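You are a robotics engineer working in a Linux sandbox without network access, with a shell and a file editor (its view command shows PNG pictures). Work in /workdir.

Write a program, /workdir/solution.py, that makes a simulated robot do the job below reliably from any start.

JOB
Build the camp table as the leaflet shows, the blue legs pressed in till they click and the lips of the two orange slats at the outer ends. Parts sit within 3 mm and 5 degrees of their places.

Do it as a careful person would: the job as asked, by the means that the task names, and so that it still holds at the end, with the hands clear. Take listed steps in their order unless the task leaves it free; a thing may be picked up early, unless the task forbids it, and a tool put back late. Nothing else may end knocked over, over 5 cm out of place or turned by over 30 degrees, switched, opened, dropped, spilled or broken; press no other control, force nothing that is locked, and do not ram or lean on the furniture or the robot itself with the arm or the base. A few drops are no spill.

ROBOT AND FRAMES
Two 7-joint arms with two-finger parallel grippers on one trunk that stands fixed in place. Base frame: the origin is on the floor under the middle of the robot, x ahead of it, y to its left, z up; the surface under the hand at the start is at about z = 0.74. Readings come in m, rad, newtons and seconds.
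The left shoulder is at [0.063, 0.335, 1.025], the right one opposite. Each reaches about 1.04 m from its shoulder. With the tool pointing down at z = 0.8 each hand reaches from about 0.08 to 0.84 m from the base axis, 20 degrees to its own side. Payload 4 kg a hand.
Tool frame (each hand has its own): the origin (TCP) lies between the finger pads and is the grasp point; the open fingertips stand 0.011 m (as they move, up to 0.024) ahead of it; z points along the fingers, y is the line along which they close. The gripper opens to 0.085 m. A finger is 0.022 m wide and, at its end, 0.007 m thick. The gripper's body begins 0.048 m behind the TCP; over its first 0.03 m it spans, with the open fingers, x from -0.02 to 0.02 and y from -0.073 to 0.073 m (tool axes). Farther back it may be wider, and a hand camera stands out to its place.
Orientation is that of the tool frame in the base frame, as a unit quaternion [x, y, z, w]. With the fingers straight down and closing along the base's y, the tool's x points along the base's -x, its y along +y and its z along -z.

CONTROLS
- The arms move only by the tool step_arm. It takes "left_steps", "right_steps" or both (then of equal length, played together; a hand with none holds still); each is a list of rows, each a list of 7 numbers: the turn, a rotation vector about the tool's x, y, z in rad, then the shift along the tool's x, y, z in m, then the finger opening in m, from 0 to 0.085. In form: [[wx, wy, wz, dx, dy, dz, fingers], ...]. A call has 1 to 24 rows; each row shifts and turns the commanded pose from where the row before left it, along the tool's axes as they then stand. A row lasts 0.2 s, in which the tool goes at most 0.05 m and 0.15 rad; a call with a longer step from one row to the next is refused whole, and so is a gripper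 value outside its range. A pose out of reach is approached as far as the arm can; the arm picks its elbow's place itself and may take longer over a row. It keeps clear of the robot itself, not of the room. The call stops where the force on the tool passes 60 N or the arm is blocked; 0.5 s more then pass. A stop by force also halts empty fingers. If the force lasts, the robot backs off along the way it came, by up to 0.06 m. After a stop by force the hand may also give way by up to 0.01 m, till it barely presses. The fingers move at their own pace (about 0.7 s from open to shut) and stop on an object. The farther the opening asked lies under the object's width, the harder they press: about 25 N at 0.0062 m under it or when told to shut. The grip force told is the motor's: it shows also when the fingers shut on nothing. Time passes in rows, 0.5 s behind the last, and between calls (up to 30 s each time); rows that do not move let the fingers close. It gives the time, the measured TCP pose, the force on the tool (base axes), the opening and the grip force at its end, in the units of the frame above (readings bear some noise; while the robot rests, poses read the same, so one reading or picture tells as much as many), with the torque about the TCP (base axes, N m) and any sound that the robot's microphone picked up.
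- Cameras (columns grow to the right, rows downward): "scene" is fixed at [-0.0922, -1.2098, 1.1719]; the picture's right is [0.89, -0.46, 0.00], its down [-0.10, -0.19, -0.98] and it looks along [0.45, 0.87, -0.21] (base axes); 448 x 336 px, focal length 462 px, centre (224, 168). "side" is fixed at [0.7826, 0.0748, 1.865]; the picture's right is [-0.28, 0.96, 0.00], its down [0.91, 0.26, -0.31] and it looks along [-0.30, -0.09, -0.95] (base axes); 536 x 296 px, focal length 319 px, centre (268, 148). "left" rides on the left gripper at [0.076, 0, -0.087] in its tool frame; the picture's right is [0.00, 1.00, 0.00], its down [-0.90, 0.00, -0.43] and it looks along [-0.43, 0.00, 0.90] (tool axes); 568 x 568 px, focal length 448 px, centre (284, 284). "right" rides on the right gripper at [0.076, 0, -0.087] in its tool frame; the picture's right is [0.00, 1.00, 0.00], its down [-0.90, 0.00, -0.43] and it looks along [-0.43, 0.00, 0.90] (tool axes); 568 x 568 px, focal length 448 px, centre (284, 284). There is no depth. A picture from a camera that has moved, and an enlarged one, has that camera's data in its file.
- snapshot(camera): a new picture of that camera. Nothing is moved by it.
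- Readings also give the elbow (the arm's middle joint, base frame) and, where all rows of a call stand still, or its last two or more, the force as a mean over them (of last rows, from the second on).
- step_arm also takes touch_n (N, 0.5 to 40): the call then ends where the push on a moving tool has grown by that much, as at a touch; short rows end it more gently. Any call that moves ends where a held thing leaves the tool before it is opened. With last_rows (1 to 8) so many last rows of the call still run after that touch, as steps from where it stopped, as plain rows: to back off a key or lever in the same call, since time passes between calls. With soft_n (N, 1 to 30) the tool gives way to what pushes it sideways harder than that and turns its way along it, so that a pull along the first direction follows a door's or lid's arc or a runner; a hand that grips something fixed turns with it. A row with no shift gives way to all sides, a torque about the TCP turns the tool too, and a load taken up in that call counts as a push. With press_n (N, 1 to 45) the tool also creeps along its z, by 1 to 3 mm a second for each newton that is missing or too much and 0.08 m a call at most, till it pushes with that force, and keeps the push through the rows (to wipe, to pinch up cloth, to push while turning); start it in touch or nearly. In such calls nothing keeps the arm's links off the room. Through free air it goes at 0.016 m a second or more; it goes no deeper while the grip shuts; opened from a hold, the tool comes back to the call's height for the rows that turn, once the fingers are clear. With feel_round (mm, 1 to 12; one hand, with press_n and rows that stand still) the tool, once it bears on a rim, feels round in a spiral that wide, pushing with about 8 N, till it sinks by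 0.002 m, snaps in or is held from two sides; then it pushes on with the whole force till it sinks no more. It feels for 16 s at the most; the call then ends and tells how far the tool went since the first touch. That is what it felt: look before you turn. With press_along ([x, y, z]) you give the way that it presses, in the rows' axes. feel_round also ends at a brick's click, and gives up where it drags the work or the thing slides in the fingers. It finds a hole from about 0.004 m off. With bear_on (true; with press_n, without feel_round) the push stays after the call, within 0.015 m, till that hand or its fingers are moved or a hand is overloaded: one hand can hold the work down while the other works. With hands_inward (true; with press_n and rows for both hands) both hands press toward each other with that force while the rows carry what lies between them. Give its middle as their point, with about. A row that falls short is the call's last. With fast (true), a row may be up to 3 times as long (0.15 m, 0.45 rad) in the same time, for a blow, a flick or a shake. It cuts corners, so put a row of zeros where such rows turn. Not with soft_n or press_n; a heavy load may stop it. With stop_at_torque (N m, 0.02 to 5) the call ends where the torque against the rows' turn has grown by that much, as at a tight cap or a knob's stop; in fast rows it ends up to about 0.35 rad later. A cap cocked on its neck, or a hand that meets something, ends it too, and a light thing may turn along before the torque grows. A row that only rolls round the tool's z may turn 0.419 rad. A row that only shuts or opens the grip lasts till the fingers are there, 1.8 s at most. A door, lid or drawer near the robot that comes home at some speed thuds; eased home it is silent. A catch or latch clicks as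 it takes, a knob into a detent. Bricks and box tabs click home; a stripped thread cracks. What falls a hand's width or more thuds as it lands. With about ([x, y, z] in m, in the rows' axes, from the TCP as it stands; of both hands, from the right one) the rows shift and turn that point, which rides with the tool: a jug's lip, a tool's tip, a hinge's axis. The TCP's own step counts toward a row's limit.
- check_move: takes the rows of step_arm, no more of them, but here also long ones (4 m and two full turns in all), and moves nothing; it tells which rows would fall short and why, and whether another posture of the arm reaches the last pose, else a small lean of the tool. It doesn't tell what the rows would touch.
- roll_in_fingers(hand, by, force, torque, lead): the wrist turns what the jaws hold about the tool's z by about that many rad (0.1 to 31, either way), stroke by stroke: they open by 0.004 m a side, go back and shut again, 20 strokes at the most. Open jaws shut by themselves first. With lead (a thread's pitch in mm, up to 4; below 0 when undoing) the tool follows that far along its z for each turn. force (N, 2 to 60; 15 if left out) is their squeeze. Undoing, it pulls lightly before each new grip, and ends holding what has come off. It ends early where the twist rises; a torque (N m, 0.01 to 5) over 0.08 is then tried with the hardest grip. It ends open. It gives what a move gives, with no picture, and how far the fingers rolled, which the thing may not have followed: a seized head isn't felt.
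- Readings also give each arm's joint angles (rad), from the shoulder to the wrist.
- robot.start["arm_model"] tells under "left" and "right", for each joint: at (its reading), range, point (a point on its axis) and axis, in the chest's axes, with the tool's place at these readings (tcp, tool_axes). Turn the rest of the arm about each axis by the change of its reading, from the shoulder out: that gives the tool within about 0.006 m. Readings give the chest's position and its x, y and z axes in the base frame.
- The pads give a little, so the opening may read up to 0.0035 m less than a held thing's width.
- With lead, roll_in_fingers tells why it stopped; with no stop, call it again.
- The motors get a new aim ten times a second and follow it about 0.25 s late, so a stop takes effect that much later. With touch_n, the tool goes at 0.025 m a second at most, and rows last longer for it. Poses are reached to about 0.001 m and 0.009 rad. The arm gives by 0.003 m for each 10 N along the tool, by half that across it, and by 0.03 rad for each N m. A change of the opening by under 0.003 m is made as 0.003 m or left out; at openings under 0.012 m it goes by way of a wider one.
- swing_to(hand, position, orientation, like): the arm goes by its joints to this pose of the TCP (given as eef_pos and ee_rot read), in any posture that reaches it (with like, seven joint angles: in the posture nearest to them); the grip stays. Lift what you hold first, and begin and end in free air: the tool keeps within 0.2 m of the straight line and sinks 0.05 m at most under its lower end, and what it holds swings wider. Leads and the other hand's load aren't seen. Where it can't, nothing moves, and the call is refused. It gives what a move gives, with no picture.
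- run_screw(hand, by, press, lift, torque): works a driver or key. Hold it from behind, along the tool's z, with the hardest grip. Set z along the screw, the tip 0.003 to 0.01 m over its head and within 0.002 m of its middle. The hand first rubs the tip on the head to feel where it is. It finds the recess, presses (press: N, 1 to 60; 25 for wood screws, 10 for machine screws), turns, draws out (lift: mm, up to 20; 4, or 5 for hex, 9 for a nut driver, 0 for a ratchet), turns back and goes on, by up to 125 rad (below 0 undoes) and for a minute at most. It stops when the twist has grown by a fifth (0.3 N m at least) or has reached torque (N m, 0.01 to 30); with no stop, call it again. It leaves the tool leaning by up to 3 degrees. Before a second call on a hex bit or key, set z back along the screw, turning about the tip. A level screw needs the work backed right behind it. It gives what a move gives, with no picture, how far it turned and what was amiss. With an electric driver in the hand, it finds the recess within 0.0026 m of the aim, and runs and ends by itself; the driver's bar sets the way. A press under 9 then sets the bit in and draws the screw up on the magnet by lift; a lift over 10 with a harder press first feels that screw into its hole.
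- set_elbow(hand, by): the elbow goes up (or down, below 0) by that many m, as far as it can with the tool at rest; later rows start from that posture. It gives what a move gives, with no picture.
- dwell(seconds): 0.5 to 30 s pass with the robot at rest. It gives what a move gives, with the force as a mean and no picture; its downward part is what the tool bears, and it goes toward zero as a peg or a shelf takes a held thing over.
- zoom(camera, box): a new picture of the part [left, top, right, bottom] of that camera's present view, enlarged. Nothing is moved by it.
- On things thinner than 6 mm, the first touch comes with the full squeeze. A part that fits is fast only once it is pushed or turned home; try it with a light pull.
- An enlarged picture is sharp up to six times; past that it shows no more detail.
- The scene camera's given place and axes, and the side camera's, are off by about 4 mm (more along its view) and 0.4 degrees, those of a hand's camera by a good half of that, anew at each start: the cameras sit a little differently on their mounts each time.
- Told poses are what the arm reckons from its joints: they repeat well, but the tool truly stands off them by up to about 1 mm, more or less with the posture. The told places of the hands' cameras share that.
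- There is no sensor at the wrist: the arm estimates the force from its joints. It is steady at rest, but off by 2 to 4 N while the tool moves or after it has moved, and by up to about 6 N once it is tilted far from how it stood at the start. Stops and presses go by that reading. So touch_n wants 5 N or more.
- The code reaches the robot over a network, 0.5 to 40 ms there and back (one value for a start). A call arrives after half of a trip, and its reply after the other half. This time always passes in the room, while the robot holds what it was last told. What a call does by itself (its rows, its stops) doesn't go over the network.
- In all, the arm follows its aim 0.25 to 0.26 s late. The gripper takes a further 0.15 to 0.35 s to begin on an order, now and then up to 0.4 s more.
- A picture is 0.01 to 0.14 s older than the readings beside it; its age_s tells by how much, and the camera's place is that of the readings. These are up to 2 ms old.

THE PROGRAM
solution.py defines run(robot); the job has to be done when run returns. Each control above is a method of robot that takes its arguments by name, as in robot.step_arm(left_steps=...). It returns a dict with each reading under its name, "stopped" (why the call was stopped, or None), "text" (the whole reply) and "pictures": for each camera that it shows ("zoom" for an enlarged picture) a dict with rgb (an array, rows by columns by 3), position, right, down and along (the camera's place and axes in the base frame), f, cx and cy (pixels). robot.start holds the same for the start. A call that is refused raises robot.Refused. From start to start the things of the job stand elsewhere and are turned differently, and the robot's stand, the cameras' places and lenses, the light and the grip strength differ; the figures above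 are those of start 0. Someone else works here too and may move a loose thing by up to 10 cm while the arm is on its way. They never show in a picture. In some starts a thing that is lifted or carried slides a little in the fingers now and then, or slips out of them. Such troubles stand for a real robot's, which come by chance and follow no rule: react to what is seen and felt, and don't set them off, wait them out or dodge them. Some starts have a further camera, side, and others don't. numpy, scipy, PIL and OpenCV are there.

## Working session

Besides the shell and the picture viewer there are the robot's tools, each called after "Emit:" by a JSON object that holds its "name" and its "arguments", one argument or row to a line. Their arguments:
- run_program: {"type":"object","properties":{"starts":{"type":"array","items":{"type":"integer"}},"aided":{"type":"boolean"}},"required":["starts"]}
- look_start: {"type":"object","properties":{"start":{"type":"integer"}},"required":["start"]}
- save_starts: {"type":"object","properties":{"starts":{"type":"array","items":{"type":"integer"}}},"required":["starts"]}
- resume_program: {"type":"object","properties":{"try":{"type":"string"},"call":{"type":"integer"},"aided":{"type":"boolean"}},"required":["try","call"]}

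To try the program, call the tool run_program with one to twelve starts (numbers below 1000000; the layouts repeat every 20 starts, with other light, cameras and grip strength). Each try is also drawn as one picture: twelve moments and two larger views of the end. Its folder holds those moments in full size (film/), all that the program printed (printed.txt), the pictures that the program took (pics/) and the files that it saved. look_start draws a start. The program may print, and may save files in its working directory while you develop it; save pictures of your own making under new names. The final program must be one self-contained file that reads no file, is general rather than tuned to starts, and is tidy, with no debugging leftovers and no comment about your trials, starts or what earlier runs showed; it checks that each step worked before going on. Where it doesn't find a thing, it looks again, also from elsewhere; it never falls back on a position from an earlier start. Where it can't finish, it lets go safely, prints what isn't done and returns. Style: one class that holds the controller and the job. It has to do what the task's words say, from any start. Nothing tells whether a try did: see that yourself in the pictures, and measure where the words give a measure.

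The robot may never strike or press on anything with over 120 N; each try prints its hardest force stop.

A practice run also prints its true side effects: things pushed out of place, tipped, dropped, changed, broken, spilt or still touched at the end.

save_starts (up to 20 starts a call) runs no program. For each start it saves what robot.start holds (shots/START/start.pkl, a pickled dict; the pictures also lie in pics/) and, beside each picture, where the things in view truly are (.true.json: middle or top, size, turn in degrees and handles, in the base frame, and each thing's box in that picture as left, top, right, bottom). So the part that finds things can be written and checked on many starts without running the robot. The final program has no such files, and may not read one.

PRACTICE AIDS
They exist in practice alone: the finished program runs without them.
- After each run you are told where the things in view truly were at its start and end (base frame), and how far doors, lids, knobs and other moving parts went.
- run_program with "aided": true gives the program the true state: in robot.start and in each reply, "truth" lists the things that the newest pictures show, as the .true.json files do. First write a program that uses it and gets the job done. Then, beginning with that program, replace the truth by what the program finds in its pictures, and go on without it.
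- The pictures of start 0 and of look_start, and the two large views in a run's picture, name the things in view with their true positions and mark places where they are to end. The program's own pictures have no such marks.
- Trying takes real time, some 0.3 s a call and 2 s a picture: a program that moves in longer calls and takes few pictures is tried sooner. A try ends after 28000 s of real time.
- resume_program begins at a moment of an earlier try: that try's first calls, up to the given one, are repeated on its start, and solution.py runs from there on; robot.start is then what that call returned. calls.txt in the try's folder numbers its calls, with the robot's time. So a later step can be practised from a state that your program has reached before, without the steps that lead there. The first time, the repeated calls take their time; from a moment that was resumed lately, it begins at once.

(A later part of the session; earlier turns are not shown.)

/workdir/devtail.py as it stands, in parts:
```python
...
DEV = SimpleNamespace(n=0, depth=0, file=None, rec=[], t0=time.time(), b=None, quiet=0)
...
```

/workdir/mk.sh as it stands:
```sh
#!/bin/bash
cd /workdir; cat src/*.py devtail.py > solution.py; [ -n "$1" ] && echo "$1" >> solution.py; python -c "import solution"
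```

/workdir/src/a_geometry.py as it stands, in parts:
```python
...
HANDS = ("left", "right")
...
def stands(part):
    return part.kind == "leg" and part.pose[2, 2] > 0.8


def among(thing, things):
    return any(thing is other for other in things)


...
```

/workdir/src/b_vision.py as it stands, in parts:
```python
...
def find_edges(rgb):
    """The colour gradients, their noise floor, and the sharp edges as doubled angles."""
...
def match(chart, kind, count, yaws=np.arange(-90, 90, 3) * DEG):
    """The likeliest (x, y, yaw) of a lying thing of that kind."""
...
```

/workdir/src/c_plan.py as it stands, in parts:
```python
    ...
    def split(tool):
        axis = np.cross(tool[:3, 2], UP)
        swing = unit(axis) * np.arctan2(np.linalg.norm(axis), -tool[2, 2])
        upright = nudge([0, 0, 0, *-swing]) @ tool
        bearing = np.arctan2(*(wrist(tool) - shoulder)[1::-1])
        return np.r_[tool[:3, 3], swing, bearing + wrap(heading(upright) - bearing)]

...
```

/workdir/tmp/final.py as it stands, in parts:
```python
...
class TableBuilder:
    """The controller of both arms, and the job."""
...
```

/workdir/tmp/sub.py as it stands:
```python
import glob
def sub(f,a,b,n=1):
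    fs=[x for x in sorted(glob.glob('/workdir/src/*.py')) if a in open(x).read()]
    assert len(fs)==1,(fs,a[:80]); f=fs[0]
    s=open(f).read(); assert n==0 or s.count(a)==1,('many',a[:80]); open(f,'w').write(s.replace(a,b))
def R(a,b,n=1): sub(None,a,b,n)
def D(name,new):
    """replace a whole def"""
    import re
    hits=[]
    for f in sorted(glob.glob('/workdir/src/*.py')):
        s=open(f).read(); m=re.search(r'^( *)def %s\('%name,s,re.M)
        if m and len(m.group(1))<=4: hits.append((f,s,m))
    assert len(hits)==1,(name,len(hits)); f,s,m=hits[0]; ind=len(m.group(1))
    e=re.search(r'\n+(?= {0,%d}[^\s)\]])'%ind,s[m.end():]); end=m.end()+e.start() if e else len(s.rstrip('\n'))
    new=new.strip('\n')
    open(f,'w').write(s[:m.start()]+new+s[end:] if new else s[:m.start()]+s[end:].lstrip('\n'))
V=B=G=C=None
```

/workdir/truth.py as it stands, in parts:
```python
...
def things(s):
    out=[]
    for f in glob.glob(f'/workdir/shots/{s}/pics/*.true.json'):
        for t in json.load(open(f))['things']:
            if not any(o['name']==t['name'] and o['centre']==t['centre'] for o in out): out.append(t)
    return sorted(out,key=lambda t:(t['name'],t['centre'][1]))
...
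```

```bash
cd /workdir && ls runs/*/log.txt | wc -l; ls shots | wc -l; ls shots | tr '\n' ' '; cat > tmp/shares.py <<'EOF'
import glob,re,collections,numpy as np
S=collections.defaultdict(list)
for f in sorted(glob.glob('/workdir/runs/0[23]*/log.txt')):
    run=f.split('/')[-2]
    if int(run[:3])<24: continue
    stack=[]; prev=''
    for l in open(f):
        m=re.match(r'\s*(\d+) ( *) (\S+)(.*)',l)
        if not m: continue
        d=len(m[2]); w=m[3]
        if w=='fit':
            g=re.match(r' (\S+) v(\d+) .* n(\d+) s([\d.]+) x([\d.]+)',m[4])
            ctx=stack[d-1] if 0<d<=len(stack) else '-'
            kind=re.sub(r'\+\d+','+',g[1])
            if int(g[3])>=25: S[ctx,kind,'after pic' if prev=='pic' else ''].append((float(g[4]),run,m[1]))
            prev='fit'
        elif w=='>': prev='pic' if 'pic' in m[4] else ''
        elif w not in('sfit','weight','SETBACK','SHORT','REFUSED','set_elbow','swing_to') and not m[4].startswith(' ='):
            stack=stack[:d]+[w]
for k,v in sorted(S.items()):
    s=np.array([x[0] for x in v])
    if len(s)>20: print(k,len(s),np.percentile(s,[0,1,5,50]).round(2),sorted(v)[:3])
EOF
python tmp/shares.py
```

```text
145
20
0 1 10 11 12 13 14 15 16 17 18 19 2 3 4 5 6 7 8 9 Traceback (most recent call last):
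  File "/workdir/tmp/shares.py", line 14, in <module>
    kind=re.sub(r'\+\d+','+',g[1])
                             ~^^^
TypeError: 'NoneType' object is not subscriptable
```

```bash
cd /workdir && sed -i "s/^            ctx=stack/            if not g: continue\n            ctx=stack/" tmp/shares.py && python tmp/shares.py | cut -c1-220
```

```text
('check_built', 'bamboo', '') 477 [0.04 0.71 0.75 0.82] [(0.04, '025_start130', '507'), (0.05, '025_start130', '507'), (0.68, '030_start158', '668')]
('check_built', 'orange', '') 139 [0.62 0.63 0.66 0.71] [(0.62, '027_start142', '644'), (0.63, '025_start124', '883'), (0.63, '030_start158', '668')]
('check_built', 'rail', '') 30 [0.02 0.03 0.31 0.68] [(0.02, '025_start130', '507'), (0.05, '025_start130', '507'), (0.62, '025_start124', '557')]
('check_built', 'skid', '') 29 [0.45 0.45 0.46 0.51] [(0.45, '026_start148', '157'), (0.46, '026_start148', '124'), (0.46, '026_start148', '183')]
('check_loose', 'bamboo', '') 290 [0.05 0.31 0.68 0.77] [(0.05, '025_start130', '507'), (0.08, '025_start130', '507'), (0.27, '025_start130', '576')]
('check_loose', 'leg', '') 100 [0.43 0.43 0.46 0.54] [(0.43, '031_start177', '842'), (0.43, '031_start177', '964'), (0.44, '031_start177', '478')]
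('check_loose', 'orange', '') 180 [0.39 0.43 0.49 0.62] [(0.39, '025_start124', '473'), (0.42, '029_start159', '129'), (0.43, '025_start124', '384')]
('check_loose', 'rail', '') 102 [0.02 0.06 0.48 0.65] [(0.02, '025_start130', '507'), (0.06, '025_start130', '507'), (0.39, '031_start176', '616')]
('check_loose', 'skid', '') 30 [0.39 0.44 0.55 0.57] [(0.39, '025_start124', '100'), (0.55, '031_start177', '478'), (0.56, '031_start177', '207')]
('confirm', 'bamboo', '') 332 [0.55 0.79 0.83 0.89] [(0.55, '030_start165', '427'), (0.6, '030_start165', '466'), (0.77, '031_start176', '793')]
('confirm', 'orange', '') 133 [0.55 0.64 0.65 0.73] [(0.55, '030_start165', '589'), (0.64, '028_start140', '199'), (0.64, '032_start191', '634')]
('confirm', 'rail', '') 1064 [0.13 0.27 0.55 0.67] [(0.13, '026_start143', '677'), (0.17, '030_start171', '615'), (0.2, '026_start161', '617')]
('confirm', 'skid', '') 144 [0.1  0.37 0.49 0.6 ] [(0.1, '031_start173', '130'), (0.37, '025_start133', '171'), (0.38, '027_start149', '128')]
('confirm', 'spine', '') 136 [0.44 0.44 0.47 0.56] [(0.44, '026_start143', '95'), (0.44, '026_start151', '135'), (0.45, '025_start130', '131')]
('confirm', 'spine', 'after pic') 138 [0.44 0.46 0.5  0.61] [(0.44, '026_start143', '95'), (0.46, '029_start226', '94'), (0.47, '026_start166', '95')]
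('confirm', 'spine+', 'after pic') 666 [0.4  0.45 0.5  0.6 ] [(0.4, '025_start121', '343'), (0.42, '027_start150', '370'), (0.44, '026_start151', '135')]
('insert', 'bamboo', 'after pic') 330 [0.68 0.72 0.74 0.8 ] [(0.68, '027_start140', '486'), (0.7, '026_start148', '464'), (0.71, '032_start193', '385')]
('insert', 'orange', 'after pic') 132 [0.54 0.54 0.56 0.66] [(0.54, '027_start142', '617'), (0.54, '027_start144', '617'), (0.55, '025_start124', '856')]
('insert', 'rail', 'after pic') 144 [0.33 0.36 0.43 0.54] [(0.33, '031_start176', '390'), (0.35, '031_start176', '444'), (0.37, '031_start176', '548')]
('inspect', 'skid+', '') 366 [0.39 0.41 0.44 0.55] [(0.39, '026_start148', '405'), (0.4, '027_start142', '325'), (0.4, '031_start179', '318')]
('inspect', 'spine', '') 191 [0.5  0.52 0.56 0.63] [(0.5, '027_start150', '152'), (0.5, '027_start150', '323'), (0.52, '027_start142', '325')]
('inspect', 'spine+', 'after pic') 260 [0.01 0.24 0.46 0.58] [(0.01, '025_start130', '655'), (0.01, '025_start130', '775'), (0.01, '025_start130', '894')]
('line_up', 'bamboo', 'after pic') 881 [0.62 0.66 0.69 0.78] [(0.62, '039_start223', '206'), (0.63, '035_start223', '566'), (0.64, '027_start142', '486')]
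('line_up', 'leg', 'after pic') 1036 [0.3  0.36 0.4  0.48] [(0.3, '027_start142', '250'), (0.3, '027_start142', '254'), (0.32, '027_start142', '257')]
('line_up', 'orange', 'after pic') 368 [0.47 0.49 0.51 0.65] [(0.47, '027_start142', '609'), (0.47, '030_start171', '629'), (0.48, '025_start124', '845')]
('line_up', 'rail', '') 1386 [0.2  0.4  0.45 0.56] [(0.2, '030_start165', '447'), (0.21, '030_start165', '444'), (0.25, '030_start165', '440')]
('line_up', 'rail', 'after pic') 467 [0.33 0.35 0.45 0.54] [(0.33, '025_start121', '372'), (0.34, '025_start121', '368'), (0.35, '031_start176', '396')]
('line_up', 'skid', '') 531 [0.48 0.5  0.54 0.65] [(0.48, '035_start223', '146'), (0.48, '035_start223', '150'), (0.49, '035_start223', '159')]
('line_up', 'skid', 'after pic') 351 [0.41 0.42 0.46 0.55] [(0.41, '027_start144', '107'), (0.41, '031_start179', '79'), (0.42, '027_start144', '114')]
('line_up', 'skid+', '') 505 [0.4  0.42 0.45 0.55] [(0.4, '027_start142', '197'), (0.41, '027_start142', '194'), (0.41, '030_start169', '192')]
('line_up', 'spine', '') 522 [0.37 0.4  0.44 0.6 ] [(0.37, '026_start151', '124'), (0.38, '026_start151', '121'), (0.39, '026_start151', '115')]
('line_up', 'spine+', '') 2932 [0.28 0.4  0.45 0.57] [(0.28, '031_start179', '452'), (0.28, '031_start179', '452'), (0.28, '031_start179', '493')]
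('set_down', 'spine', 'after pic') 69 [0.53 0.54 0.54 0.61] [(0.53, '025_start121', '68'), (0.54, '025_start124', '49'), (0.54, '026_start148', '48')]
('take', 'bamboo', '') 358 [0.5  0.68 0.72 0.85] [(0.5, '030_start165', '513'), (0.57, '030_start165', '394'), (0.58, '030_start165', '433')]
('take', 'bamboo', 'after pic') 716 [0.46 0.62 0.69 0.87] [(0.46, '030_start165', '513'), (0.54, '030_start165', '433'), (0.56, '030_start165', '394')]
('take', 'leg', '') 268 [0.5  0.53 0.56 0.64] [(0.5, '027_start142', '152'), (0.51, '029_start159', '237'), (0.53, '027_start142', '182')]
('take', 'leg', 'after pic') 536 [0.47 0.53 0.57 0.65] [(0.47, '030_start169', '233'), (0.49, '029_start159', '234'), (0.5, '025_start129', '202')]
('take', 'orange', '') 444 [0.27 0.36 0.38 0.68] [(0.27, '030_start165', '555'), (0.35, '030_start157', '582'), (0.35, '030_start170', '633')]
('take', 'orange', 'after pic') 300 [0.41 0.49 0.62 0.71] [(0.41, '032_start190', '576'), (0.42, '029_start154', '518'), (0.48, '029_start154', '515')]
('take', 'rail', '') 923 [0.13 0.17 0.23 0.55] [(0.13, '026_start151', '352'), (0.14, '025_start121', '361'), (0.15, '026_start161', '356')]
('take', 'rail', 'after pic') 322 [0.01 0.13 0.46 0.63] [(0.01, '029_start226', '358'), (0.05, '025_start127', '293'), (0.05, '030_start160', '324')]
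('take', 'skid', '') 572 [0.23 0.26 0.29 0.49] [(0.23, '030_start164', '65'), (0.24, '025_start124', '66'), (0.24, '031_start179', '64')]
('take', 'skid', 'after pic') 304 [0.01 0.05 0.5  0.63] [(0.01, '029_start159', '100'), (0.02, '025_start133', '100'), (0.02, '030_start163', '65')]
('take', 'spine', '') 210 [0.37 0.4  0.43 0.57] [(0.37, '025_start121', '61'), (0.39, '026_start161', '41'), (0.4, '032_start187', '40')]
('take', 'spine', 'after pic') 148 [0.02 0.03 0.5  0.63] [(0.02, '030_start170', '41'), (0.03, '031_start183', '41'), (0.04, '025_start121', '41')]
('take_stock', 'skid', '') 29 [0.43 0.43 0.43 0.45] [(0.43, '031_start177', '452'), (0.43, '031_start177', '816'), (0.44, '026_start148', '157')]
('take_stock', 'skid+', '') 36 [0.38 0.39 0.43 0.52] [(0.38, '025_start124', '473'), (0.41, '025_start124', '384'), (0.44, '025_start124', '384')]
('take_stock', 'spine', '') 50 [0.38 0.38 0.38 0.58] [(0.38, '031_start177', '233'), (0.38, '031_start177', '600'), (0.38, '031_start177', '720')]
('take_stock', 'spine+', 'after pic') 102 [0.01 0.01 0.04 0.54] [(0.01, '025_start130', '735'), (0.01, '025_start130', '761'), (0.01, '025_start130', '855')]
```

```bash
cd /workdir/tmp && cat > dark.py <<'EOF'
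from ex import *
import os,re,pickle
rows={}
for d in sorted(glob.glob('/workdir/runs/*_start*')):
    st=int(d.split('start')[-1])
    for h in HANDS:
        f=f'{d}/pics/000_{h}.png'
        if (st,h) in rows or not os.path.exists(f): continue
        fs=sorted(glob.glob(f'{d}/pics/0[0-4][0-9]_{h}.png'))
        if len(fs)<5: continue
        v=[]
        for f in fs[1:5]:
            im=cv2.imread(f)[...,::-1].astype(np.float32)
            g=im.mean(2); gx,gy,fl,e=find_edges(im)
            slope=np.sqrt((gx*gx+gy*gy).mean(2))
            v.append((np.median(g[:380]),np.median(slope),np.percentile(slope,99),np.median(g[480:,:120])))
        rows[st,h]=np.mean(v,0)
pickle.dump(rows,open('dark.pkl','wb'))
K=list(rows); A=np.array([rows[k] for k in K])
print(len(K)); print(np.percentile(A,[0,1,5,50,95,100],axis=0).round(2))
snr=A[:,2]/(1.5*A[:,1]+0.012*A[:,0]+.05)
for i in np.argsort(snr)[:16]: print(K[i],A[i].round(2),snr[i].round(1))
print(np.percentile(snr,[5,50,95]))
for k in K:
    if k[0] in (254,142,176): print(k,rows[k].round(2),snr[K.index(k)].round(1))
EOF
python dark.py
```

```text
343
[[108.62   0.51  17.77  25.92]
 [120.68   0.84  31.09  26.62]
 [138.19   0.91  33.81  31.23]
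 [159.75   1.07  41.87  42.  ]
 [185.57   1.42  48.81  54.24]
 [245.25   1.57  53.36 135.67]]
(16, 'left') [165.83   0.51  17.77  46.75] 6.3
(254, 'right') [120.92   1.18  25.19  26.42] 7.7
(98, 'left') [156.25   1.45  33.55  42.25] 8.2
(121, 'left') [147.08   1.42  33.26  40.58] 8.4
(58, 'left') [148.67   1.37  33.28  40.67] 8.6
(142, 'right') [139.33   1.31  32.54  37.04] 8.8
(126, 'right') [181.17   1.46  38.96  44.17] 8.8
(169, 'right') [154.5    1.07  31.29  36.58] 8.9
(24, 'left') [154.67   1.35  35.18 135.67] 8.9
(223, 'left') [158.33   1.34  35.51  41.75] 9.0
(124, 'left') [165.75   1.31  36.04  45.  ] 9.0
(199, 'right') [164.5    1.34  36.46  38.67] 9.0
(251, 'left') [156.17   1.43  37.16  56.96] 9.1
(223, 'right') [136.     1.16  31.23  33.25] 9.1
(179, 'right') [160.17   1.1   33.29  39.  ] 9.2
(151, 'left') [141.08   1.45  35.99  36.67] 9.2
[ 9.2570364  11.49551868 13.20100126]
(142, 'left') [151.42   0.89  36.21  37.92] 11.3
(142, 'right') [139.33   1.31  32.54  37.04] 8.8
(176, 'left') [162.75   1.16  40.99  40.17] 11.0
(176, 'right') [169.25   0.91  35.01  46.42] 10.2
(254, 'left') [162.08   1.05  49.44  44.58] 13.9
(254, 'right') [120.92   1.18  25.19  26.42] 7.7
```

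```bash
cd /workdir && cp -r src old/src_046 && python - <<'EOF'
exec(open('/workdir/tmp/sub.py').read())
R('''        bare_leg = things[0].kind == "leg" and (among(things[0], self.held.values()) or not stands(things[0]))
''','''        in_hand = among(things[0], self.held.values())     # the fingers vouch for it, and shade it
        bare_leg = things[0].kind == "leg" and (in_hand or not stands(things[0]))
''')
R('''result.share > 0.3
            result.evidence''','''result.share > (0.17 if in_hand else 0.3)
            result.evidence''')
EOF
./mk.sh && echo built
```

```text
built
```

Emit:
{"name": "run_program", "arguments": {
  "starts": [254]
}}

```text
start 254: the program ran to its end; ended at 809 s after 653 calls; force stops 0; side effects: none; picture: runs/047_start254/film.png
truly, at the start (base frame, m): table spine middle [0.357, 0.01, 0.767], turned 150.0 degrees; black table skid middle [0.586, 0.277, 0.765], turned 90.0 degrees; pegged table rail middle [0.503, 0.04, 0.77], turned -90.0 degrees; black table skid middle [0.642, -0.264, 0.76], turned -66.0 degrees; pegged table rail middle [0.553, 0.04, 0.77], turned -90.0 degrees; bamboo slat middle [0.368, 0.445, 0.769], turned -90.0 degrees; bamboo slat middle [0.368, 0.377, 0.769], turned -90.0 degrees; bamboo slat middle [0.368, 0.309, 0.769], turned -90.0 degrees; bamboo slat middle [0.368, -0.141, 0.769], turned -90.0 degrees; bamboo slat middle [0.368, -0.209, 0.769], turned -90.0 degrees; orange edge slat middle [0.368, 0.241, 0.773], turned -90.0 degrees; orange edge slat middle [0.368, -0.277, 0.773], turned -90.0 degrees; blue table leg middle [0.283, -0.35, 0.813], turned -90.0 degrees; blue table leg middle [0.338, -0.35, 0.813], turned -90.0 degrees; blue table leg middle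 [0.393, -0.35, 0.813], turned -90.0 degrees; blue table leg middle [0.448, -0.35, 0.813], turned -90.0 degrees
truly, at the end (base frame, m): table spine middle [0.37, 0.045, 0.767], turned 90.0 degrees; black table skid middle [0.37, -0.06, 0.767], turned 90.0 degrees; pegged table rail middle [0.301, 0.045, 0.854], turned -90.0 degrees; black table skid middle [0.372, 0.15, 0.767], turned -90.0 degrees; pegged table rail middle [0.441, 0.045, 0.854], turned -90.0 degrees; bamboo slat middle [0.371, -0.039, 0.863], turned -90.0 degrees; bamboo slat middle [0.373, 0.129, 0.863], turned -90.0 degrees; bamboo slat middle [0.372, 0.086, 0.863], turned -90.0 degrees; bamboo slat middle [0.372, 0.044, 0.863], turned -90.0 degrees; bamboo slat middle [0.372, 0.004, 0.863], turned -90.0 degrees; orange edge slat middle [0.373, 0.171, 0.868], turned 90.0 degrees; orange edge slat middle [0.371, -0.081, 0.868], turned -90.0 degrees; blue table leg middle [0.3, -0.06, 0.808], turned -30.0 degrees; blue table leg middle [0.44, -0.061, 0.808], turned -60.0 degrees; blue table leg middle [0.302, 0.151, 0.808], turned -31.0 degrees; blue table leg middle [0.442, 0.15, 0.808], turned -31.0 degrees
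the table is built
```

```bash
cd /workdir && sed -e "s#'/workdir/runs/0\[23\]\*/log.txt'#'/workdir/runs/047*/log.txt'#; s/len(s)>20/len(s)>0/; s/,sorted(v)\[:3\]//" tmp/shares.py > tmp/shares2.py && python tmp/shares2.py; grep -E 'weight' runs/047_start254/log.txt | cut -c1-90 | head -70
```

```text
('check_built', 'bamboo', '') 5 [0.78 0.78 0.78 0.78]
('check_built', 'orange', '') 2 [0.67 0.67 0.67 0.67]
('confirm', 'bamboo', '') 5 [0.88 0.88 0.89 0.92]
('confirm', 'orange', '') 2 [0.72 0.72 0.72 0.72]
('confirm', 'rail', '') 16 [0.29 0.29 0.3  0.68]
('confirm', 'skid', '') 2 [0.48 0.48 0.49 0.54]
('confirm', 'spine', '') 2 [0.49 0.49 0.49 0.53]
('confirm', 'spine', 'after pic') 2 [0.57 0.57 0.58 0.64]
('confirm', 'spine+', 'after pic') 10 [0.45 0.45 0.47 0.59]
('insert', 'bamboo', 'after pic') 5 [0.74 0.74 0.75 0.81]
('insert', 'orange', 'after pic') 2 [0.58 0.58 0.59 0.64]
('insert', 'rail', 'after pic') 2 [0.44 0.44 0.44 0.45]
('inspect', 'skid+', '') 6 [0.37 0.37 0.38 0.43]
('inspect', 'spine', '') 3 [0.57 0.57 0.57 0.59]
('inspect', 'spine+', 'after pic') 4 [0.46 0.46 0.46 0.48]
('line_up', 'bamboo', 'after pic') 12 [0.68 0.69 0.71 0.78]
('line_up', 'leg', 'after pic') 16 [0.27 0.28 0.3  0.38]
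('line_up', 'orange', 'after pic') 5 [0.53 0.53 0.54 0.68]
('line_up', 'rail', '') 18 [0.49 0.49 0.51 0.57]
('line_up', 'rail', 'after pic') 5 [0.44 0.44 0.44 0.46]
('line_up', 'skid', '') 7 [0.5  0.5  0.5  0.51]
('line_up', 'skid', 'after pic') 5 [0.43 0.43 0.44 0.5 ]
('line_up', 'skid+', '') 9 [0.38 0.38 0.38 0.41]
('line_up', 'spine', '') 7 [0.43 0.43 0.43 0.47]
('line_up', 'spine+', '') 41 [0.42 0.42 0.42 0.5 ]
('set_down', 'spine', 'after pic') 1 [0.58 0.58 0.58 0.58]
('square_up', 'skid', '') 2 [0.41 0.41 0.41 0.44]
('take', 'bamboo', '') 5 [0.74 0.74 0.74 0.79]
('take', 'bamboo', 'after pic') 10 [0.67 0.67 0.67 0.82]
('take', 'leg', '') 4 [0.52 0.52 0.52 0.54]
('take', 'leg', 'after pic') 8 [0.47 0.47 0.49 0.55]
('take', 'orange', '') 6 [0.39 0.39 0.39 0.63]
('take', 'orange', 'after pic') 4 [0.6  0.6  0.61 0.65]
('take', 'rail', '') 18 [0.21 0.21 0.21 0.48]
('take', 'rail', 'after pic') 4 [0.51 0.51 0.52 0.56]
('take', 'skid', '') 8 [0.25 0.25 0.26 0.47]
('take', 'skid', 'after pic') 4 [0.57 0.57 0.58 0.61]
('take', 'spine', '') 3 [0.47 0.47 0.48 0.62]
('take', 'spine', 'after pic') 2 [0.58 0.58 0.58 0.63]
  35    weight 214 orange[366.9 445.1 769.6|0.2 -0.2 0.1]
  35    weight 171 orange[366.8 445.2 769.0|0.4 0.0 -179.9]
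  35    weight 207 orange[366.9 377.3 769.5|-0.2 -0.2 0.1]
  35    weight 180 orange[366.9 377.2 769.4|0.1 0.2 -179.9]
  35    weight 86 orange[368.0 -209.3 768.4|0.2 0.1 -0.1]
  35    weight 93 orange[368.0 -209.3 768.5|-0.2 0.0 179.9]
  35    weight 58 orange[367.7 -141.0 768.6|0.3 -0.1 -0.0]
  35    weight 70 orange[367.8 -141.2 768.8|-0.3 0.1 179.9]
  35    weight 121 orange[367.1 309.3 769.8|0.3 -0.2 0.0]
  35    weight 157 orange[367.1 309.0 769.6|-0.4 0.2 -179.9]
  35    weight 378 orange[368.3 -277.3 768.9|-0.8 0.0 0.1]
  35    weight 503 orange[368.3 -277.4 769.0|0.4 0.0 180.0]
  35    weight 209 orange[366.9 240.9 769.0|0.3 -0.3 0.1]
  35    weight 328 orange[366.9 241.0 769.3|0.3 0.2 -179.8]
  35    weight 179 orange[366.8 377.2 769.4|0.1 0.1 -179.9]
  35    weight 272 bamboo[366.8 445.2 769.2|-0.2 -0.0 0.1]
  35    weight 358 bamboo[366.8 377.2 769.3|0.0 -0.2 0.1]
  35    weight 449 bamboo[368.1 -209.2 768.5|0.1 -0.0 -0.1]
  35    weight 383 bamboo[367.7 -141.0 768.6|0.2 -0.0 -0.0]
  35    weight 365 bamboo[367.0 309.2 769.5|0.1 -0.2 0.0]
  35    weight 113 leg[283.3 -350.3 764.6|0.0 0.0 0.0]
  35    weight 101 leg[283.0 -350.2 762.4|0.2 -0.2 -0.0]
  35    weight 124 leg[338.7 -350.7 765.4|-0.2 -0.2 0.0]
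  35    weight 75 leg[338.2 -350.2 757.0|0.6 0.7 0.0]
  35    weight 187 leg[448.4 -350.3 765.6|-0.1 -0.1 0.0]
  35    weight 114 leg[394.1 -350.8 765.6|-0.3 -0.4 0.0]
  35    weight 943 rail[502.3 40.3 764.3|-0.2 0.1 -89.9]
  35    weight 259 rail[502.3 40.3 764.6|179.8 0.1 -89.9]
  35    weight 839 rail[552.3 40.3 764.2|0.0 0.0 -89.9]
  35    weight 134 rail[554.5 42.1 773.5|-179.8 -0.2 -89.9]
  35    weight 297 rail[502.1 124.3 764.3|-0.3 0.0 -89.9]
  35    weight 264 rail[552.1 124.4 764.6|0.1 0.4 -89.9]
  35    weight 479 spine[356.1 10.4 768.3|-1.0 0.2 -29.5]
  35    weight 248 spine[355.0 11.0 768.4|89.1 0.3 -29.5]
  35    weight 715 skid[585.4 277.3 765.1|-0.4 9.5 0.1]
  35    weight 189 skid[585.6 278.4 767.9|-87.6 9.8 -0.1]
  35    weight 674 skid[642.4 -264.2 758.9|1.0 5.7 24.6]
```

```bash
cd /workdir && cat > tmp/degrade.txt <<'EOF'
_snap = TableBuilder.snapshot
_rng = np.random.default_rng(1)
def snap_(self, hand):
    p = dict(_snap(self, hand))
    im = np.float32(p['rgb'])
    if not hasattr(DEV, 'mode'):
        DEV.mode = MODES[int(np.asarray(self.robot.start['pictures']['scene']['rgb'], np.int64).sum()) % len(MODES)]
        DEV.gain = {}
    level, blur, noise, cast = DEV.mode
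    if hand not in DEV.gain:
        DEV.gain[hand] = level / np.median(im.mean(2)[:380]); print('degrade', DEV.mode, hand, round(float(DEV.gain[hand]), 2))
    im = cv2.GaussianBlur(im, (0, 0), blur) * DEV.gain[hand] * np.float32(cast) + _rng.normal(size=im.shape) * noise
    p['rgb'] = np.clip(im, 0, 255).astype(np.uint8)
    return p
TableBuilder.snapshot = snap_
EOF
./mk.sh "MODES=[(105,0.8,3.0,(1,1,1))]
$(cat tmp/degrade.txt)" && cd tmp && python - <<'EOF'
from ex import *
rng=np.random.default_rng(0)
def m(im):
    g=im.mean(2); gx,gy,fl,e=find_edges(im); s=np.sqrt((gx*gx+gy*gy).mean(2))
    a=np.array((np.median(g[:380]),np.median(s),np.percentile(s,99))); return a.round(2),(a[2]/(1.5*a[1]+.012*a[0]+.05)).round(1)
for r in ('046_start254','046_start251','046_start253','046_start260'):
    f=sorted(glob.glob(f'../runs/{r}/pics/0[0-4][0-9]_right.png'))[2]
    im=cv2.imread(f)[...,::-1].astype(np.float32)
    d=np.clip(cv2.GaussianBlur(im,(0,0),0.8)*105/np.median(im.mean(2)[:380])+rng.normal(size=im.shape)*3,0,255).astype(np.float32)
    print(r,m(im),m(d))
EOF
```

```text
046_start254 (array([111.33,   1.17,  25.75], dtype=float32), np.float32(8.2)) (array([104.91,   1.22,  21.38], dtype=float32), np.float32(6.8))
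046_start251 (array([161.  ,   1.26,  43.22], dtype=float32), np.float32(11.2)) (array([104.74,   1.15,  24.39], dtype=float32), np.float32(8.1))
046_start253 (array([160.67,   1.12,  53.89], dtype=float32), np.float32(14.7)) (array([104.89,   1.11,  28.57], dtype=float32), np.float32(9.6))
046_start260 (array([131.  ,   0.86,  53.32], dtype=float32), np.float32(18.4)) (array([104.97,   1.09,  33.25], dtype=float32), np.float32(11.3))
```

```bash
cd /workdir && ./mk.sh "MODES=[(95,0.9,4.0,(1,1,1)),(95,0.9,4.0,(1.04,1,0.95)),(95,0.9,4.0,(0.96,1,1.05)),(200,0.9,3.0,(1,1,1))]
$(cat tmp/degrade.txt)" && echo ok
```

```text
ok
```

Emit:
{"name": "run_program", "arguments": {
  "starts": [262,264,265,267,268,269,270,271]
}}

```text
start 262: the program ran to its end; ended at 1583 s after 1196 calls; force stops 0; side effects: none; picture: runs/048_start262/film.png
truly, at the start (base frame, m): table spine middle [0.429, -0.078, 0.767], turned 176.0 degrees; black table skid middle [0.683, 0.315, 0.752], turned 3.0 degrees; pegged table rail middle [0.586, 0.014, 0.77], turned -90.0 degrees; black table skid middle [0.694, -0.32, 0.752], turned -179.0 degrees; pegged table rail middle [0.636, 0.014, 0.77], turned -90.0 degrees; bamboo slat middle [0.449, 0.418, 0.769], turned -90.0 degrees; bamboo slat middle [0.449, 0.35, 0.769], turned -90.0 degrees; bamboo slat middle [0.45, 0.282, 0.769], turned -90.0 degrees; bamboo slat middle [0.452, -0.168, 0.769], turned -90.0 degrees; bamboo slat middle [0.453, -0.236, 0.769], turned -90.0 degrees; orange edge slat middle [0.45, 0.214, 0.773], turned -90.0 degrees; orange edge slat middle [0.453, -0.304, 0.773], turned -90.0 degrees; blue table leg middle [0.369, -0.378, 0.813], turned -90.0 degrees; blue table leg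 middle [0.424, -0.377, 0.813], turned -90.0 degrees; blue table leg middle [0.479, -0.377, 0.813], turned -90.0 degrees; blue table leg middle [0.534, -0.377, 0.813], turned -90.0 degrees
truly, at the end (base frame, m): table spine middle [0.45, 0.023, 0.767], turned -88.0 degrees; black table skid middle [0.447, 0.128, 0.767], turned 92.0 degrees; pegged table rail middle [0.38, 0.021, 0.854], turned -88.0 degrees; black table skid middle [0.453, -0.082, 0.767], turned -89.0 degrees; pegged table rail middle [0.52, 0.025, 0.854], turned -88.0 degrees; bamboo slat middle [0.449, 0.418, 0.769], turned -90.0 degrees; bamboo slat middle [0.449, 0.35, 0.769], turned -90.0 degrees; bamboo slat middle [0.45, 0.065, 0.863], turned -88.0 degrees; bamboo slat middle [0.448, 0.107, 0.863], turned -88.0 degrees; bamboo slat middle [0.603, -0.073, 0.761], turned 0.0 degrees; orange edge slat middle [0.45, 0.023, 0.868], turned -89.0 degrees; orange edge slat middle [0.453, -0.304, 0.773], turned -90.0 degrees; blue table leg middle [0.383, -0.084, 0.808], turned -47.0 degrees; blue table leg middle [0.523, -0.081, 0.808], turned -58.0 degrees; blue table leg middle [0.377, 0.126, 0.808], turned -27.0 degrees; blue table leg middle [0.517, 0.13, 0.808], turned -57.0 degrees
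degrade (95, 0.9, 4.0, (1, 1, 1)) right 0.59
degrade (95, 0.9, 4.0, (1, 1, 1)) left 0.59
setback: the spine left the right hand
setback: the bamboo left the right hand
setback: the frame is no longer where it was
setback: the frame is no longer where it was
setback: the frame is no longer where it was
setback: the bamboo does not go in
setback: the frame is no longer where it was
setback: the frame is no longer where it was
setback: the frame is no longer where it was
setback: the frame is no longer where it was
not done: bamboo, orange

start 264: the program ran to its end; ended at 956 s after 736 calls; force stops 0; side effects: none; picture: runs/048_start264/film.png
truly, at the start (base frame, m): table spine middle [0.487, -0.141, 0.767], turned -160.0 degrees; black table skid middle [0.722, 0.339, 0.767], turned -102.0 degrees; pegged table rail middle [0.66, -0.072, 0.77], turned -90.0 degrees; black table skid middle [0.753, -0.461, 0.763], turned -54.0 degrees; pegged table rail middle [0.71, -0.072, 0.77], turned -90.0 degrees; bamboo slat middle [0.527, 0.334, 0.769], turned -90.0 degrees; bamboo slat middle [0.526, 0.266, 0.769], turned -90.0 degrees; bamboo slat middle [0.526, 0.198, 0.769], turned -90.0 degrees; bamboo slat middle [0.525, -0.252, 0.769], turned -90.0 degrees; bamboo slat middle [0.525, -0.32, 0.769], turned -90.0 degrees; orange edge slat middle [0.526, 0.13, 0.773], turned -90.0 degrees; orange edge slat middle [0.524, -0.388, 0.773], turned -90.0 degrees; blue table leg middle [0.439, -0.461, 0.813], turned -90.0 degrees; blue table leg middle [0.494, -0.461, 0.813], turned -90.0 degrees; blue table leg middle [0.549, -0.461, 0.813], turned -90.0 degrees; blue table leg middle [0.604, -0.462, 0.813], turned -90.0 degrees
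truly, at the end (base frame, m): table spine middle [0.503, -0.059, 0.767], turned -90.0 degrees; black table skid middle [0.503, 0.046, 0.767], turned -89.0 degrees; pegged table rail middle [0.434, -0.06, 0.854], turned -90.0 degrees; black table skid middle [0.504, -0.165, 0.767], turned 91.0 degrees; pegged table rail middle [0.573, -0.058, 0.854], turned -90.0 degrees; bamboo slat middle [0.505, -0.143, 0.863], turned -89.0 degrees; bamboo slat middle [0.503, 0.025, 0.863], turned -89.0 degrees; bamboo slat middle [0.503, -0.017, 0.863], turned -89.0 degrees; bamboo slat middle [0.504, -0.059, 0.863], turned -89.0 degrees; bamboo slat middle [0.504, -0.101, 0.863], turned -89.0 degrees; orange edge slat middle [0.503, 0.067, 0.868], turned 91.0 degrees; orange edge slat middle [0.503, -0.185, 0.868], turned -89.0 degrees; blue table leg middle [0.573, 0.047, 0.808], turned -29.0 degrees; blue table leg middle [0.574, -0.163, 0.808], turned -29.0 degrees; blue table leg middle [0.434, -0.166, 0.808], turned -59.0 degrees; blue table leg middle [0.433, 0.045, 0.808], turned -29.0 degrees
degrade (95, 0.9, 4.0, (0.96, 1, 1.05)) right 0.54
degrade (95, 0.9, 4.0, (0.96, 1, 1.05)) left 0.54
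setback: the skid is no longer where it was
the table is built

start 265: the program ran to its end; ended at 961 s after 733 calls; force stops 0; side effects: none; picture: runs/048_start265/film.png
truly, at the start (base frame, m): table spine middle [0.443, 0.098, 0.767], turned -122.0 degrees; black table skid middle [0.686, 0.357, 0.765], turned 112.0 degrees; pegged table rail middle [0.603, 0.09, 0.77], turned -90.0 degrees; black table skid middle [0.72, -0.241, 0.752], turned 15.0 degrees; pegged table rail middle [0.653, 0.09, 0.77], turned -90.0 degrees; bamboo slat middle [0.468, 0.495, 0.769], turned -90.0 degrees; bamboo slat middle [0.468, 0.427, 0.769], turned -90.0 degrees; bamboo slat middle [0.468, 0.359, 0.769], turned -90.0 degrees; bamboo slat middle [0.468, -0.091, 0.769], turned -90.0 degrees; bamboo slat middle [0.468, -0.159, 0.769], turned -90.0 degrees; orange edge slat middle [0.468, 0.291, 0.773], turned -90.0 degrees; orange edge slat middle [0.468, -0.227, 0.773], turned -90.0 degrees; blue table leg middle [0.383, -0.3, 0.813], turned -90.0 degrees; blue table leg middle [0.438, -0.3, 0.813], turned -90.0 degrees; blue table leg middle [0.493, -0.3, 0.813], turned -90.0 degrees; blue table leg middle [0.548, -0.3, 0.813], turned -90.0 degrees
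truly, at the end (base frame, m): table spine middle [0.45, 0.101, 0.767], turned -90.0 degrees; black table skid middle [0.45, 0.206, 0.767], turned 90.0 degrees; pegged table rail middle [0.38, 0.1, 0.854], turned -90.0 degrees; black table skid middle [0.45, -0.005, 0.767], turned 90.0 degrees; pegged table rail middle [0.52, 0.1, 0.854], turned -90.0 degrees; bamboo slat middle [0.45, 0.017, 0.863], turned -90.0 degrees; bamboo slat middle [0.451, 0.184, 0.863], turned -90.0 degrees; bamboo slat middle [0.45, 0.142, 0.863], turned -90.0 degrees; bamboo slat middle [0.45, 0.1, 0.863], turned -90.0 degrees; bamboo slat middle [0.45, 0.058, 0.863], turned -90.0 degrees; orange edge slat middle [0.45, 0.226, 0.868], turned 90.0 degrees; orange edge slat middle [0.449, -0.026, 0.868], turned -90.0 degrees; blue table leg middle [0.38, -0.005, 0.808], turned -30.0 degrees; blue table leg middle [0.52, -0.005, 0.808], turned -60.0 degrees; blue table leg middle [0.38, 0.206, 0.808], turned -30.0 degrees; blue table leg middle [0.52, 0.205, 0.808], turned -61.0 degrees
degrade (95, 0.9, 4.0, (0.96, 1, 1.05)) right 0.69
degrade (95, 0.9, 4.0, (0.96, 1, 1.05)) left 0.59
setback: the skid is no longer where it was
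the table is built

start 267: the program ran to its end; ended at 866 s after 694 calls; force stops 0; side effects: none; picture: runs/048_start267/film.png
truly, at the start (base frame, m): table spine middle [0.354, -0.017, 0.767], turned 142.0 degrees; black table skid middle [0.606, 0.424, 0.767], turned 162.0 degrees; pegged table rail middle [0.543, 0.019, 0.77], turned -92.0 degrees; black table skid middle [0.646, -0.264, 0.762], turned 84.0 degrees; pegged table rail middle [0.593, 0.018, 0.77], turned -92.0 degrees; bamboo slat middle [0.42, 0.428, 0.769], turned -92.0 degrees; bamboo slat middle [0.418, 0.36, 0.769], turned -92.0 degrees; bamboo slat middle [0.416, 0.292, 0.769], turned -92.0 degrees; bamboo slat middle [0.403, -0.158, 0.769], turned -92.0 degrees; bamboo slat middle [0.401, -0.226, 0.769], turned -92.0 degrees; orange edge slat middle [0.414, 0.224, 0.773], turned -92.0 degrees; orange edge slat middle [0.399, -0.294, 0.773], turned -92.0 degrees; blue table leg middle [0.312, -0.364, 0.813], turned -92.0 degrees; blue table leg middle [0.367, -0.366, 0.813], turned -92.0 degrees; blue table leg middle [0.422, -0.367, 0.813], turned -92.0 degrees; blue table leg middle [0.477, -0.369, 0.813], turned -92.0 degrees
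truly, at the end (base frame, m): table spine middle [0.407, 0.032, 0.767], turned 87.0 degrees; black table skid middle [0.402, -0.073, 0.767], turned 88.0 degrees; pegged table rail middle [0.336, 0.036, 0.854], turned -93.0 degrees; black table skid middle [0.411, 0.137, 0.767], turned 88.0 degrees; pegged table rail middle [0.476, 0.03, 0.854], turned -93.0 degrees; bamboo slat middle [0.403, -0.051, 0.863], turned -92.0 degrees; bamboo slat middle [0.41, 0.117, 0.863], turned -92.0 degrees; bamboo slat middle [0.408, 0.075, 0.863], turned -93.0 degrees; bamboo slat middle [0.407, 0.032, 0.863], turned -92.0 degrees; bamboo slat middle [0.405, -0.009, 0.863], turned -93.0 degrees; orange edge slat middle [0.412, 0.158, 0.868], turned 88.0 degrees; orange edge slat middle [0.4, -0.094, 0.868], turned -92.0 degrees; blue table leg middle [0.332, -0.07, 0.808], turned -34.0 degrees; blue table leg middle [0.471, -0.076, 0.808], turned -65.0 degrees; blue table leg middle [0.341, 0.14, 0.808], turned -37.0 degrees; blue table leg middle [0.481, 0.135, 0.808], turned -34.0 degrees
degrade (95, 0.9, 4.0, (1, 1, 1)) right 0.55
degrade (95, 0.9, 4.0, (1, 1, 1)) left 0.53
setback: the skid is no longer where it was
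the table is built

start 268: the program ran to its end; ended at 831 s after 674 calls; force stops 0; side effects: none; picture: runs/048_start268/film.png
truly, at the start (base frame, m): table spine middle [0.359, -0.017, 0.767], turned -92.0 degrees; black table skid middle [0.541, 0.327, 0.767], turned -28.0 degrees; pegged table rail middle [0.504, -0.057, 0.77], turned -90.0 degrees; black table skid middle [0.607, -0.412, 0.763], turned -95.0 degrees; pegged table rail middle [0.539, -0.045, 0.77], turned 89.0 degrees; bamboo slat middle [0.366, 0.347, 0.769], turned -90.0 degrees; bamboo slat middle [0.366, 0.279, 0.769], turned -90.0 degrees; bamboo slat middle [0.367, 0.211, 0.769], turned -90.0 degrees; bamboo slat middle [0.37, -0.239, 0.769], turned -90.0 degrees; bamboo slat middle [0.37, -0.307, 0.769], turned -90.0 degrees; orange edge slat middle [0.367, 0.143, 0.773], turned -90.0 degrees; orange edge slat middle [0.371, -0.375, 0.773], turned -90.0 degrees; blue table leg middle [0.286, -0.448, 0.813], turned -90.0 degrees; blue table leg middle [0.341, -0.448, 0.813], turned -90.0 degrees; blue table leg middle [0.396, -0.448, 0.813], turned -90.0 degrees; blue table leg middle [0.451, -0.447, 0.813], turned -90.0 degrees
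truly, at the end (base frame, m): table spine middle [0.37, -0.049, 0.767], turned -91.0 degrees; black table skid middle [0.369, -0.154, 0.767], turned -90.0 degrees; pegged table rail middle [0.441, -0.049, 0.854], turned -91.0 degrees; black table skid middle [0.371, 0.056, 0.767], turned -90.0 degrees; pegged table rail middle [0.3, -0.049, 0.854], turned 89.0 degrees; bamboo slat middle [0.369, -0.133, 0.863], turned -90.0 degrees; bamboo slat middle [0.371, 0.035, 0.863], turned -90.0 degrees; bamboo slat middle [0.372, -0.007, 0.863], turned -90.0 degrees; bamboo slat middle [0.371, -0.049, 0.863], turned -90.0 degrees; bamboo slat middle [0.37, -0.091, 0.863], turned -90.0 degrees; orange edge slat middle [0.373, 0.077, 0.868], turned 90.0 degrees; orange edge slat middle [0.369, -0.175, 0.868], turned -90.0 degrees; blue table leg middle [0.299, -0.154, 0.808], turned -27.0 degrees; blue table leg middle [0.439, -0.154, 0.808], turned -30.0 degrees; blue table leg middle [0.441, 0.056, 0.808], turned 0.0 degrees; blue table leg middle [0.301, 0.056, 0.808], turned 1.0 degrees
degrade (95, 0.9, 4.0, (1.04, 1, 0.95)) right 0.62
degrade (95, 0.9, 4.0, (1.04, 1, 0.95)) left 0.61
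the table is built

start 269: the program ran to its end; ended at 774 s after 638 calls; force stops 0; side effects: none; picture: runs/048_start269/film.png
truly, at the start (base frame, m): table spine middle [0.309, 0.044, 0.767], turned 119.0 degrees; black table skid middle [0.605, 0.378, 0.752], turned -178.0 degrees; pegged table rail middle [0.5, 0.046, 0.77], turned -92.0 degrees; black table skid middle [0.585, -0.344, 0.752], turned -179.0 degrees; pegged table rail middle [0.55, 0.044, 0.77], turned -92.0 degrees; bamboo slat middle [0.377, 0.455, 0.769], turned -92.0 degrees; bamboo slat middle [0.375, 0.387, 0.769], turned -92.0 degrees; bamboo slat middle [0.373, 0.319, 0.769], turned -92.0 degrees; bamboo slat middle [0.36, -0.131, 0.769], turned -92.0 degrees; bamboo slat middle [0.358, -0.199, 0.769], turned -92.0 degrees; orange edge slat middle [0.371, 0.251, 0.773], turned -92.0 degrees; orange edge slat middle [0.356, -0.267, 0.773], turned -92.0 degrees; blue table leg middle [0.269, -0.338, 0.813], turned -92.0 degrees; blue table leg middle [0.324, -0.339, 0.813], turned -92.0 degrees; blue table leg middle [0.379, -0.341, 0.813], turned -92.0 degrees; blue table leg middle [0.434, -0.342, 0.813], turned -92.0 degrees
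truly, at the end (base frame, m): table spine middle [0.368, 0.061, 0.767], turned 89.0 degrees; black table skid middle [0.366, -0.045, 0.767], turned -91.0 degrees; pegged table rail middle [0.298, 0.062, 0.854], turned -91.0 degrees; black table skid middle [0.37, 0.166, 0.767], turned -91.0 degrees; pegged table rail middle [0.439, 0.059, 0.854], turned -91.0 degrees; bamboo slat middle [0.367, -0.024, 0.863], turned -91.0 degrees; bamboo slat middle [0.371, 0.144, 0.863], turned -92.0 degrees; bamboo slat middle [0.37, 0.102, 0.863], turned -92.0 degrees; bamboo slat middle [0.369, 0.06, 0.863], turned -91.0 degrees; bamboo slat middle [0.367, 0.018, 0.863], turned -91.0 degrees; orange edge slat middle [0.371, 0.187, 0.868], turned 89.0 degrees; orange edge slat middle [0.365, -0.066, 0.868], turned -91.0 degrees; blue table leg middle [0.436, -0.046, 0.808], turned -63.0 degrees; blue table leg middle [0.296, -0.043, 0.808], turned -32.0 degrees; blue table leg middle [0.3, 0.167, 0.808], turned -32.0 degrees; blue table leg middle [0.44, 0.164, 0.808], turned -34.0 degrees
degrade (95, 0.9, 4.0, (1.04, 1, 0.95)) right 0.59
degrade (95, 0.9, 4.0, (1.04, 1, 0.95)) left 0.62
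the table is built

start 270: the program ran to its end; ended at 971 s after 734 calls; force stops 0; side effects: none; picture: runs/048_start270/film.png
truly, at the start (base frame, m): table spine middle [0.501, -0.009, 0.767], turned 56.0 degrees; black table skid middle [0.827, 0.322, 0.761], turned -85.0 degrees; pegged table rail middle [0.688, -0.027, 0.77], turned -92.0 degrees; black table skid middle [0.793, -0.378, 0.752], turned -177.0 degrees; pegged table rail middle [0.738, -0.029, 0.77], turned -92.0 degrees; bamboo slat middle [0.564, 0.381, 0.769], turned -92.0 degrees; bamboo slat middle [0.562, 0.313, 0.769], turned -92.0 degrees; bamboo slat middle [0.56, 0.245, 0.769], turned -92.0 degrees; bamboo slat middle [0.548, -0.205, 0.769], turned -92.0 degrees; bamboo slat middle [0.546, -0.272, 0.769], turned -92.0 degrees; orange edge slat middle [0.558, 0.177, 0.773], turned -92.0 degrees; orange edge slat middle [0.544, -0.34, 0.773], turned -92.0 degrees; blue table leg middle [0.457, -0.411, 0.813], turned -92.0 degrees; blue table leg middle [0.512, -0.413, 0.813], turned -92.0 degrees; blue table leg middle [0.567, -0.414, 0.813], turned -92.0 degrees; blue table leg middle [0.622, -0.416, 0.813], turned -92.0 degrees
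truly, at the end (base frame, m): table spine middle [0.533, -0.029, 0.767], turned 89.0 degrees; black table skid middle [0.53, -0.135, 0.767], turned -91.0 degrees; pegged table rail middle [0.463, -0.028, 0.854], turned -91.0 degrees; black table skid middle [0.535, 0.077, 0.767], turned -91.0 degrees; pegged table rail middle [0.603, -0.031, 0.854], turned -91.0 degrees; bamboo slat middle [0.532, -0.113, 0.863], turned -91.0 degrees; bamboo slat middle [0.536, 0.054, 0.863], turned -92.0 degrees; bamboo slat middle [0.534, 0.013, 0.863], turned -92.0 degrees; bamboo slat middle [0.533, -0.029, 0.863], turned -91.0 degrees; bamboo slat middle [0.532, -0.071, 0.863], turned -91.0 degrees; orange edge slat middle [0.537, 0.096, 0.868], turned 89.0 degrees; orange edge slat middle [0.531, -0.155, 0.868], turned -92.0 degrees; blue table leg middle [0.46, -0.133, 0.808], turned -62.0 degrees; blue table leg middle [0.6, -0.137, 0.808], turned -64.0 degrees; blue table leg middle [0.465, 0.078, 0.808], turned -33.0 degrees; blue table leg middle [0.605, 0.075, 0.808], turned -63.0 degrees
degrade (95, 0.9, 4.0, (0.96, 1, 1.05)) right 0.53
degrade (95, 0.9, 4.0, (0.96, 1, 1.05)) left 0.59
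setback: the rail is no longer where it was
setback: the orange left the left hand
the table is built

start 271: the program ran to its end; ended at 852 s after 654 calls; force stops 0; side effects: none; picture: runs/048_start271/film.png
truly, at the start (base frame, m): table spine middle [0.547, 0.037, 0.767], turned 148.0 degrees; black table skid middle [0.824, 0.388, 0.762], turned -110.0 degrees; pegged table rail middle [0.713, 0.055, 0.77], turned -90.0 degrees; black table skid middle [0.803, -0.303, 0.764], turned 129.0 degrees; pegged table rail middle [0.763, 0.055, 0.77], turned -90.0 degrees; bamboo slat middle [0.579, 0.46, 0.769], turned -90.0 degrees; bamboo slat middle [0.579, 0.392, 0.769], turned -90.0 degrees; bamboo slat middle [0.579, 0.324, 0.769], turned -90.0 degrees; bamboo slat middle [0.578, -0.126, 0.769], turned -90.0 degrees; bamboo slat middle [0.578, -0.194, 0.769], turned -90.0 degrees; orange edge slat middle [0.578, 0.256, 0.773], turned -90.0 degrees; orange edge slat middle [0.578, -0.262, 0.773], turned -90.0 degrees; blue table leg middle [0.493, -0.335, 0.813], turned -90.0 degrees; blue table leg middle [0.548, -0.335, 0.813], turned -90.0 degrees; blue table leg middle [0.603, -0.335, 0.813], turned -90.0 degrees; blue table leg middle [0.658, -0.335, 0.813], turned -90.0 degrees
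truly, at the end (base frame, m): table spine middle [0.553, 0.061, 0.767], turned 91.0 degrees; black table skid middle [0.554, -0.044, 0.767], turned -90.0 degrees; pegged table rail middle [0.483, 0.06, 0.854], turned 91.0 degrees; black table skid middle [0.552, 0.166, 0.767], turned 90.0 degrees; pegged table rail middle [0.624, 0.062, 0.854], turned -89.0 degrees; bamboo slat middle [0.554, -0.023, 0.863], turned -90.0 degrees; bamboo slat middle [0.553, 0.145, 0.863], turned -89.0 degrees; bamboo slat middle [0.553, 0.103, 0.863], turned -89.0 degrees; bamboo slat middle [0.553, 0.061, 0.863], turned -89.0 degrees; bamboo slat middle [0.554, 0.019, 0.863], turned -90.0 degrees; orange edge slat middle [0.552, 0.187, 0.868], turned 90.0 degrees; orange edge slat middle [0.556, -0.065, 0.868], turned -90.0 degrees; blue table leg middle [0.485, -0.045, 0.808], turned -59.0 degrees; blue table leg middle [0.482, 0.166, 0.808], turned -30.0 degrees; blue table leg middle [0.622, 0.167, 0.808], turned -60.0 degrees; blue table leg middle [0.624, -0.044, 0.808], turned -60.0 degrees
degrade (200, 0.9, 3.0, (1, 1, 1)) right 1.3
degrade (200, 0.9, 3.0, (1, 1, 1)) left 1.5
setback: the bamboo left the left hand
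the table is built
```

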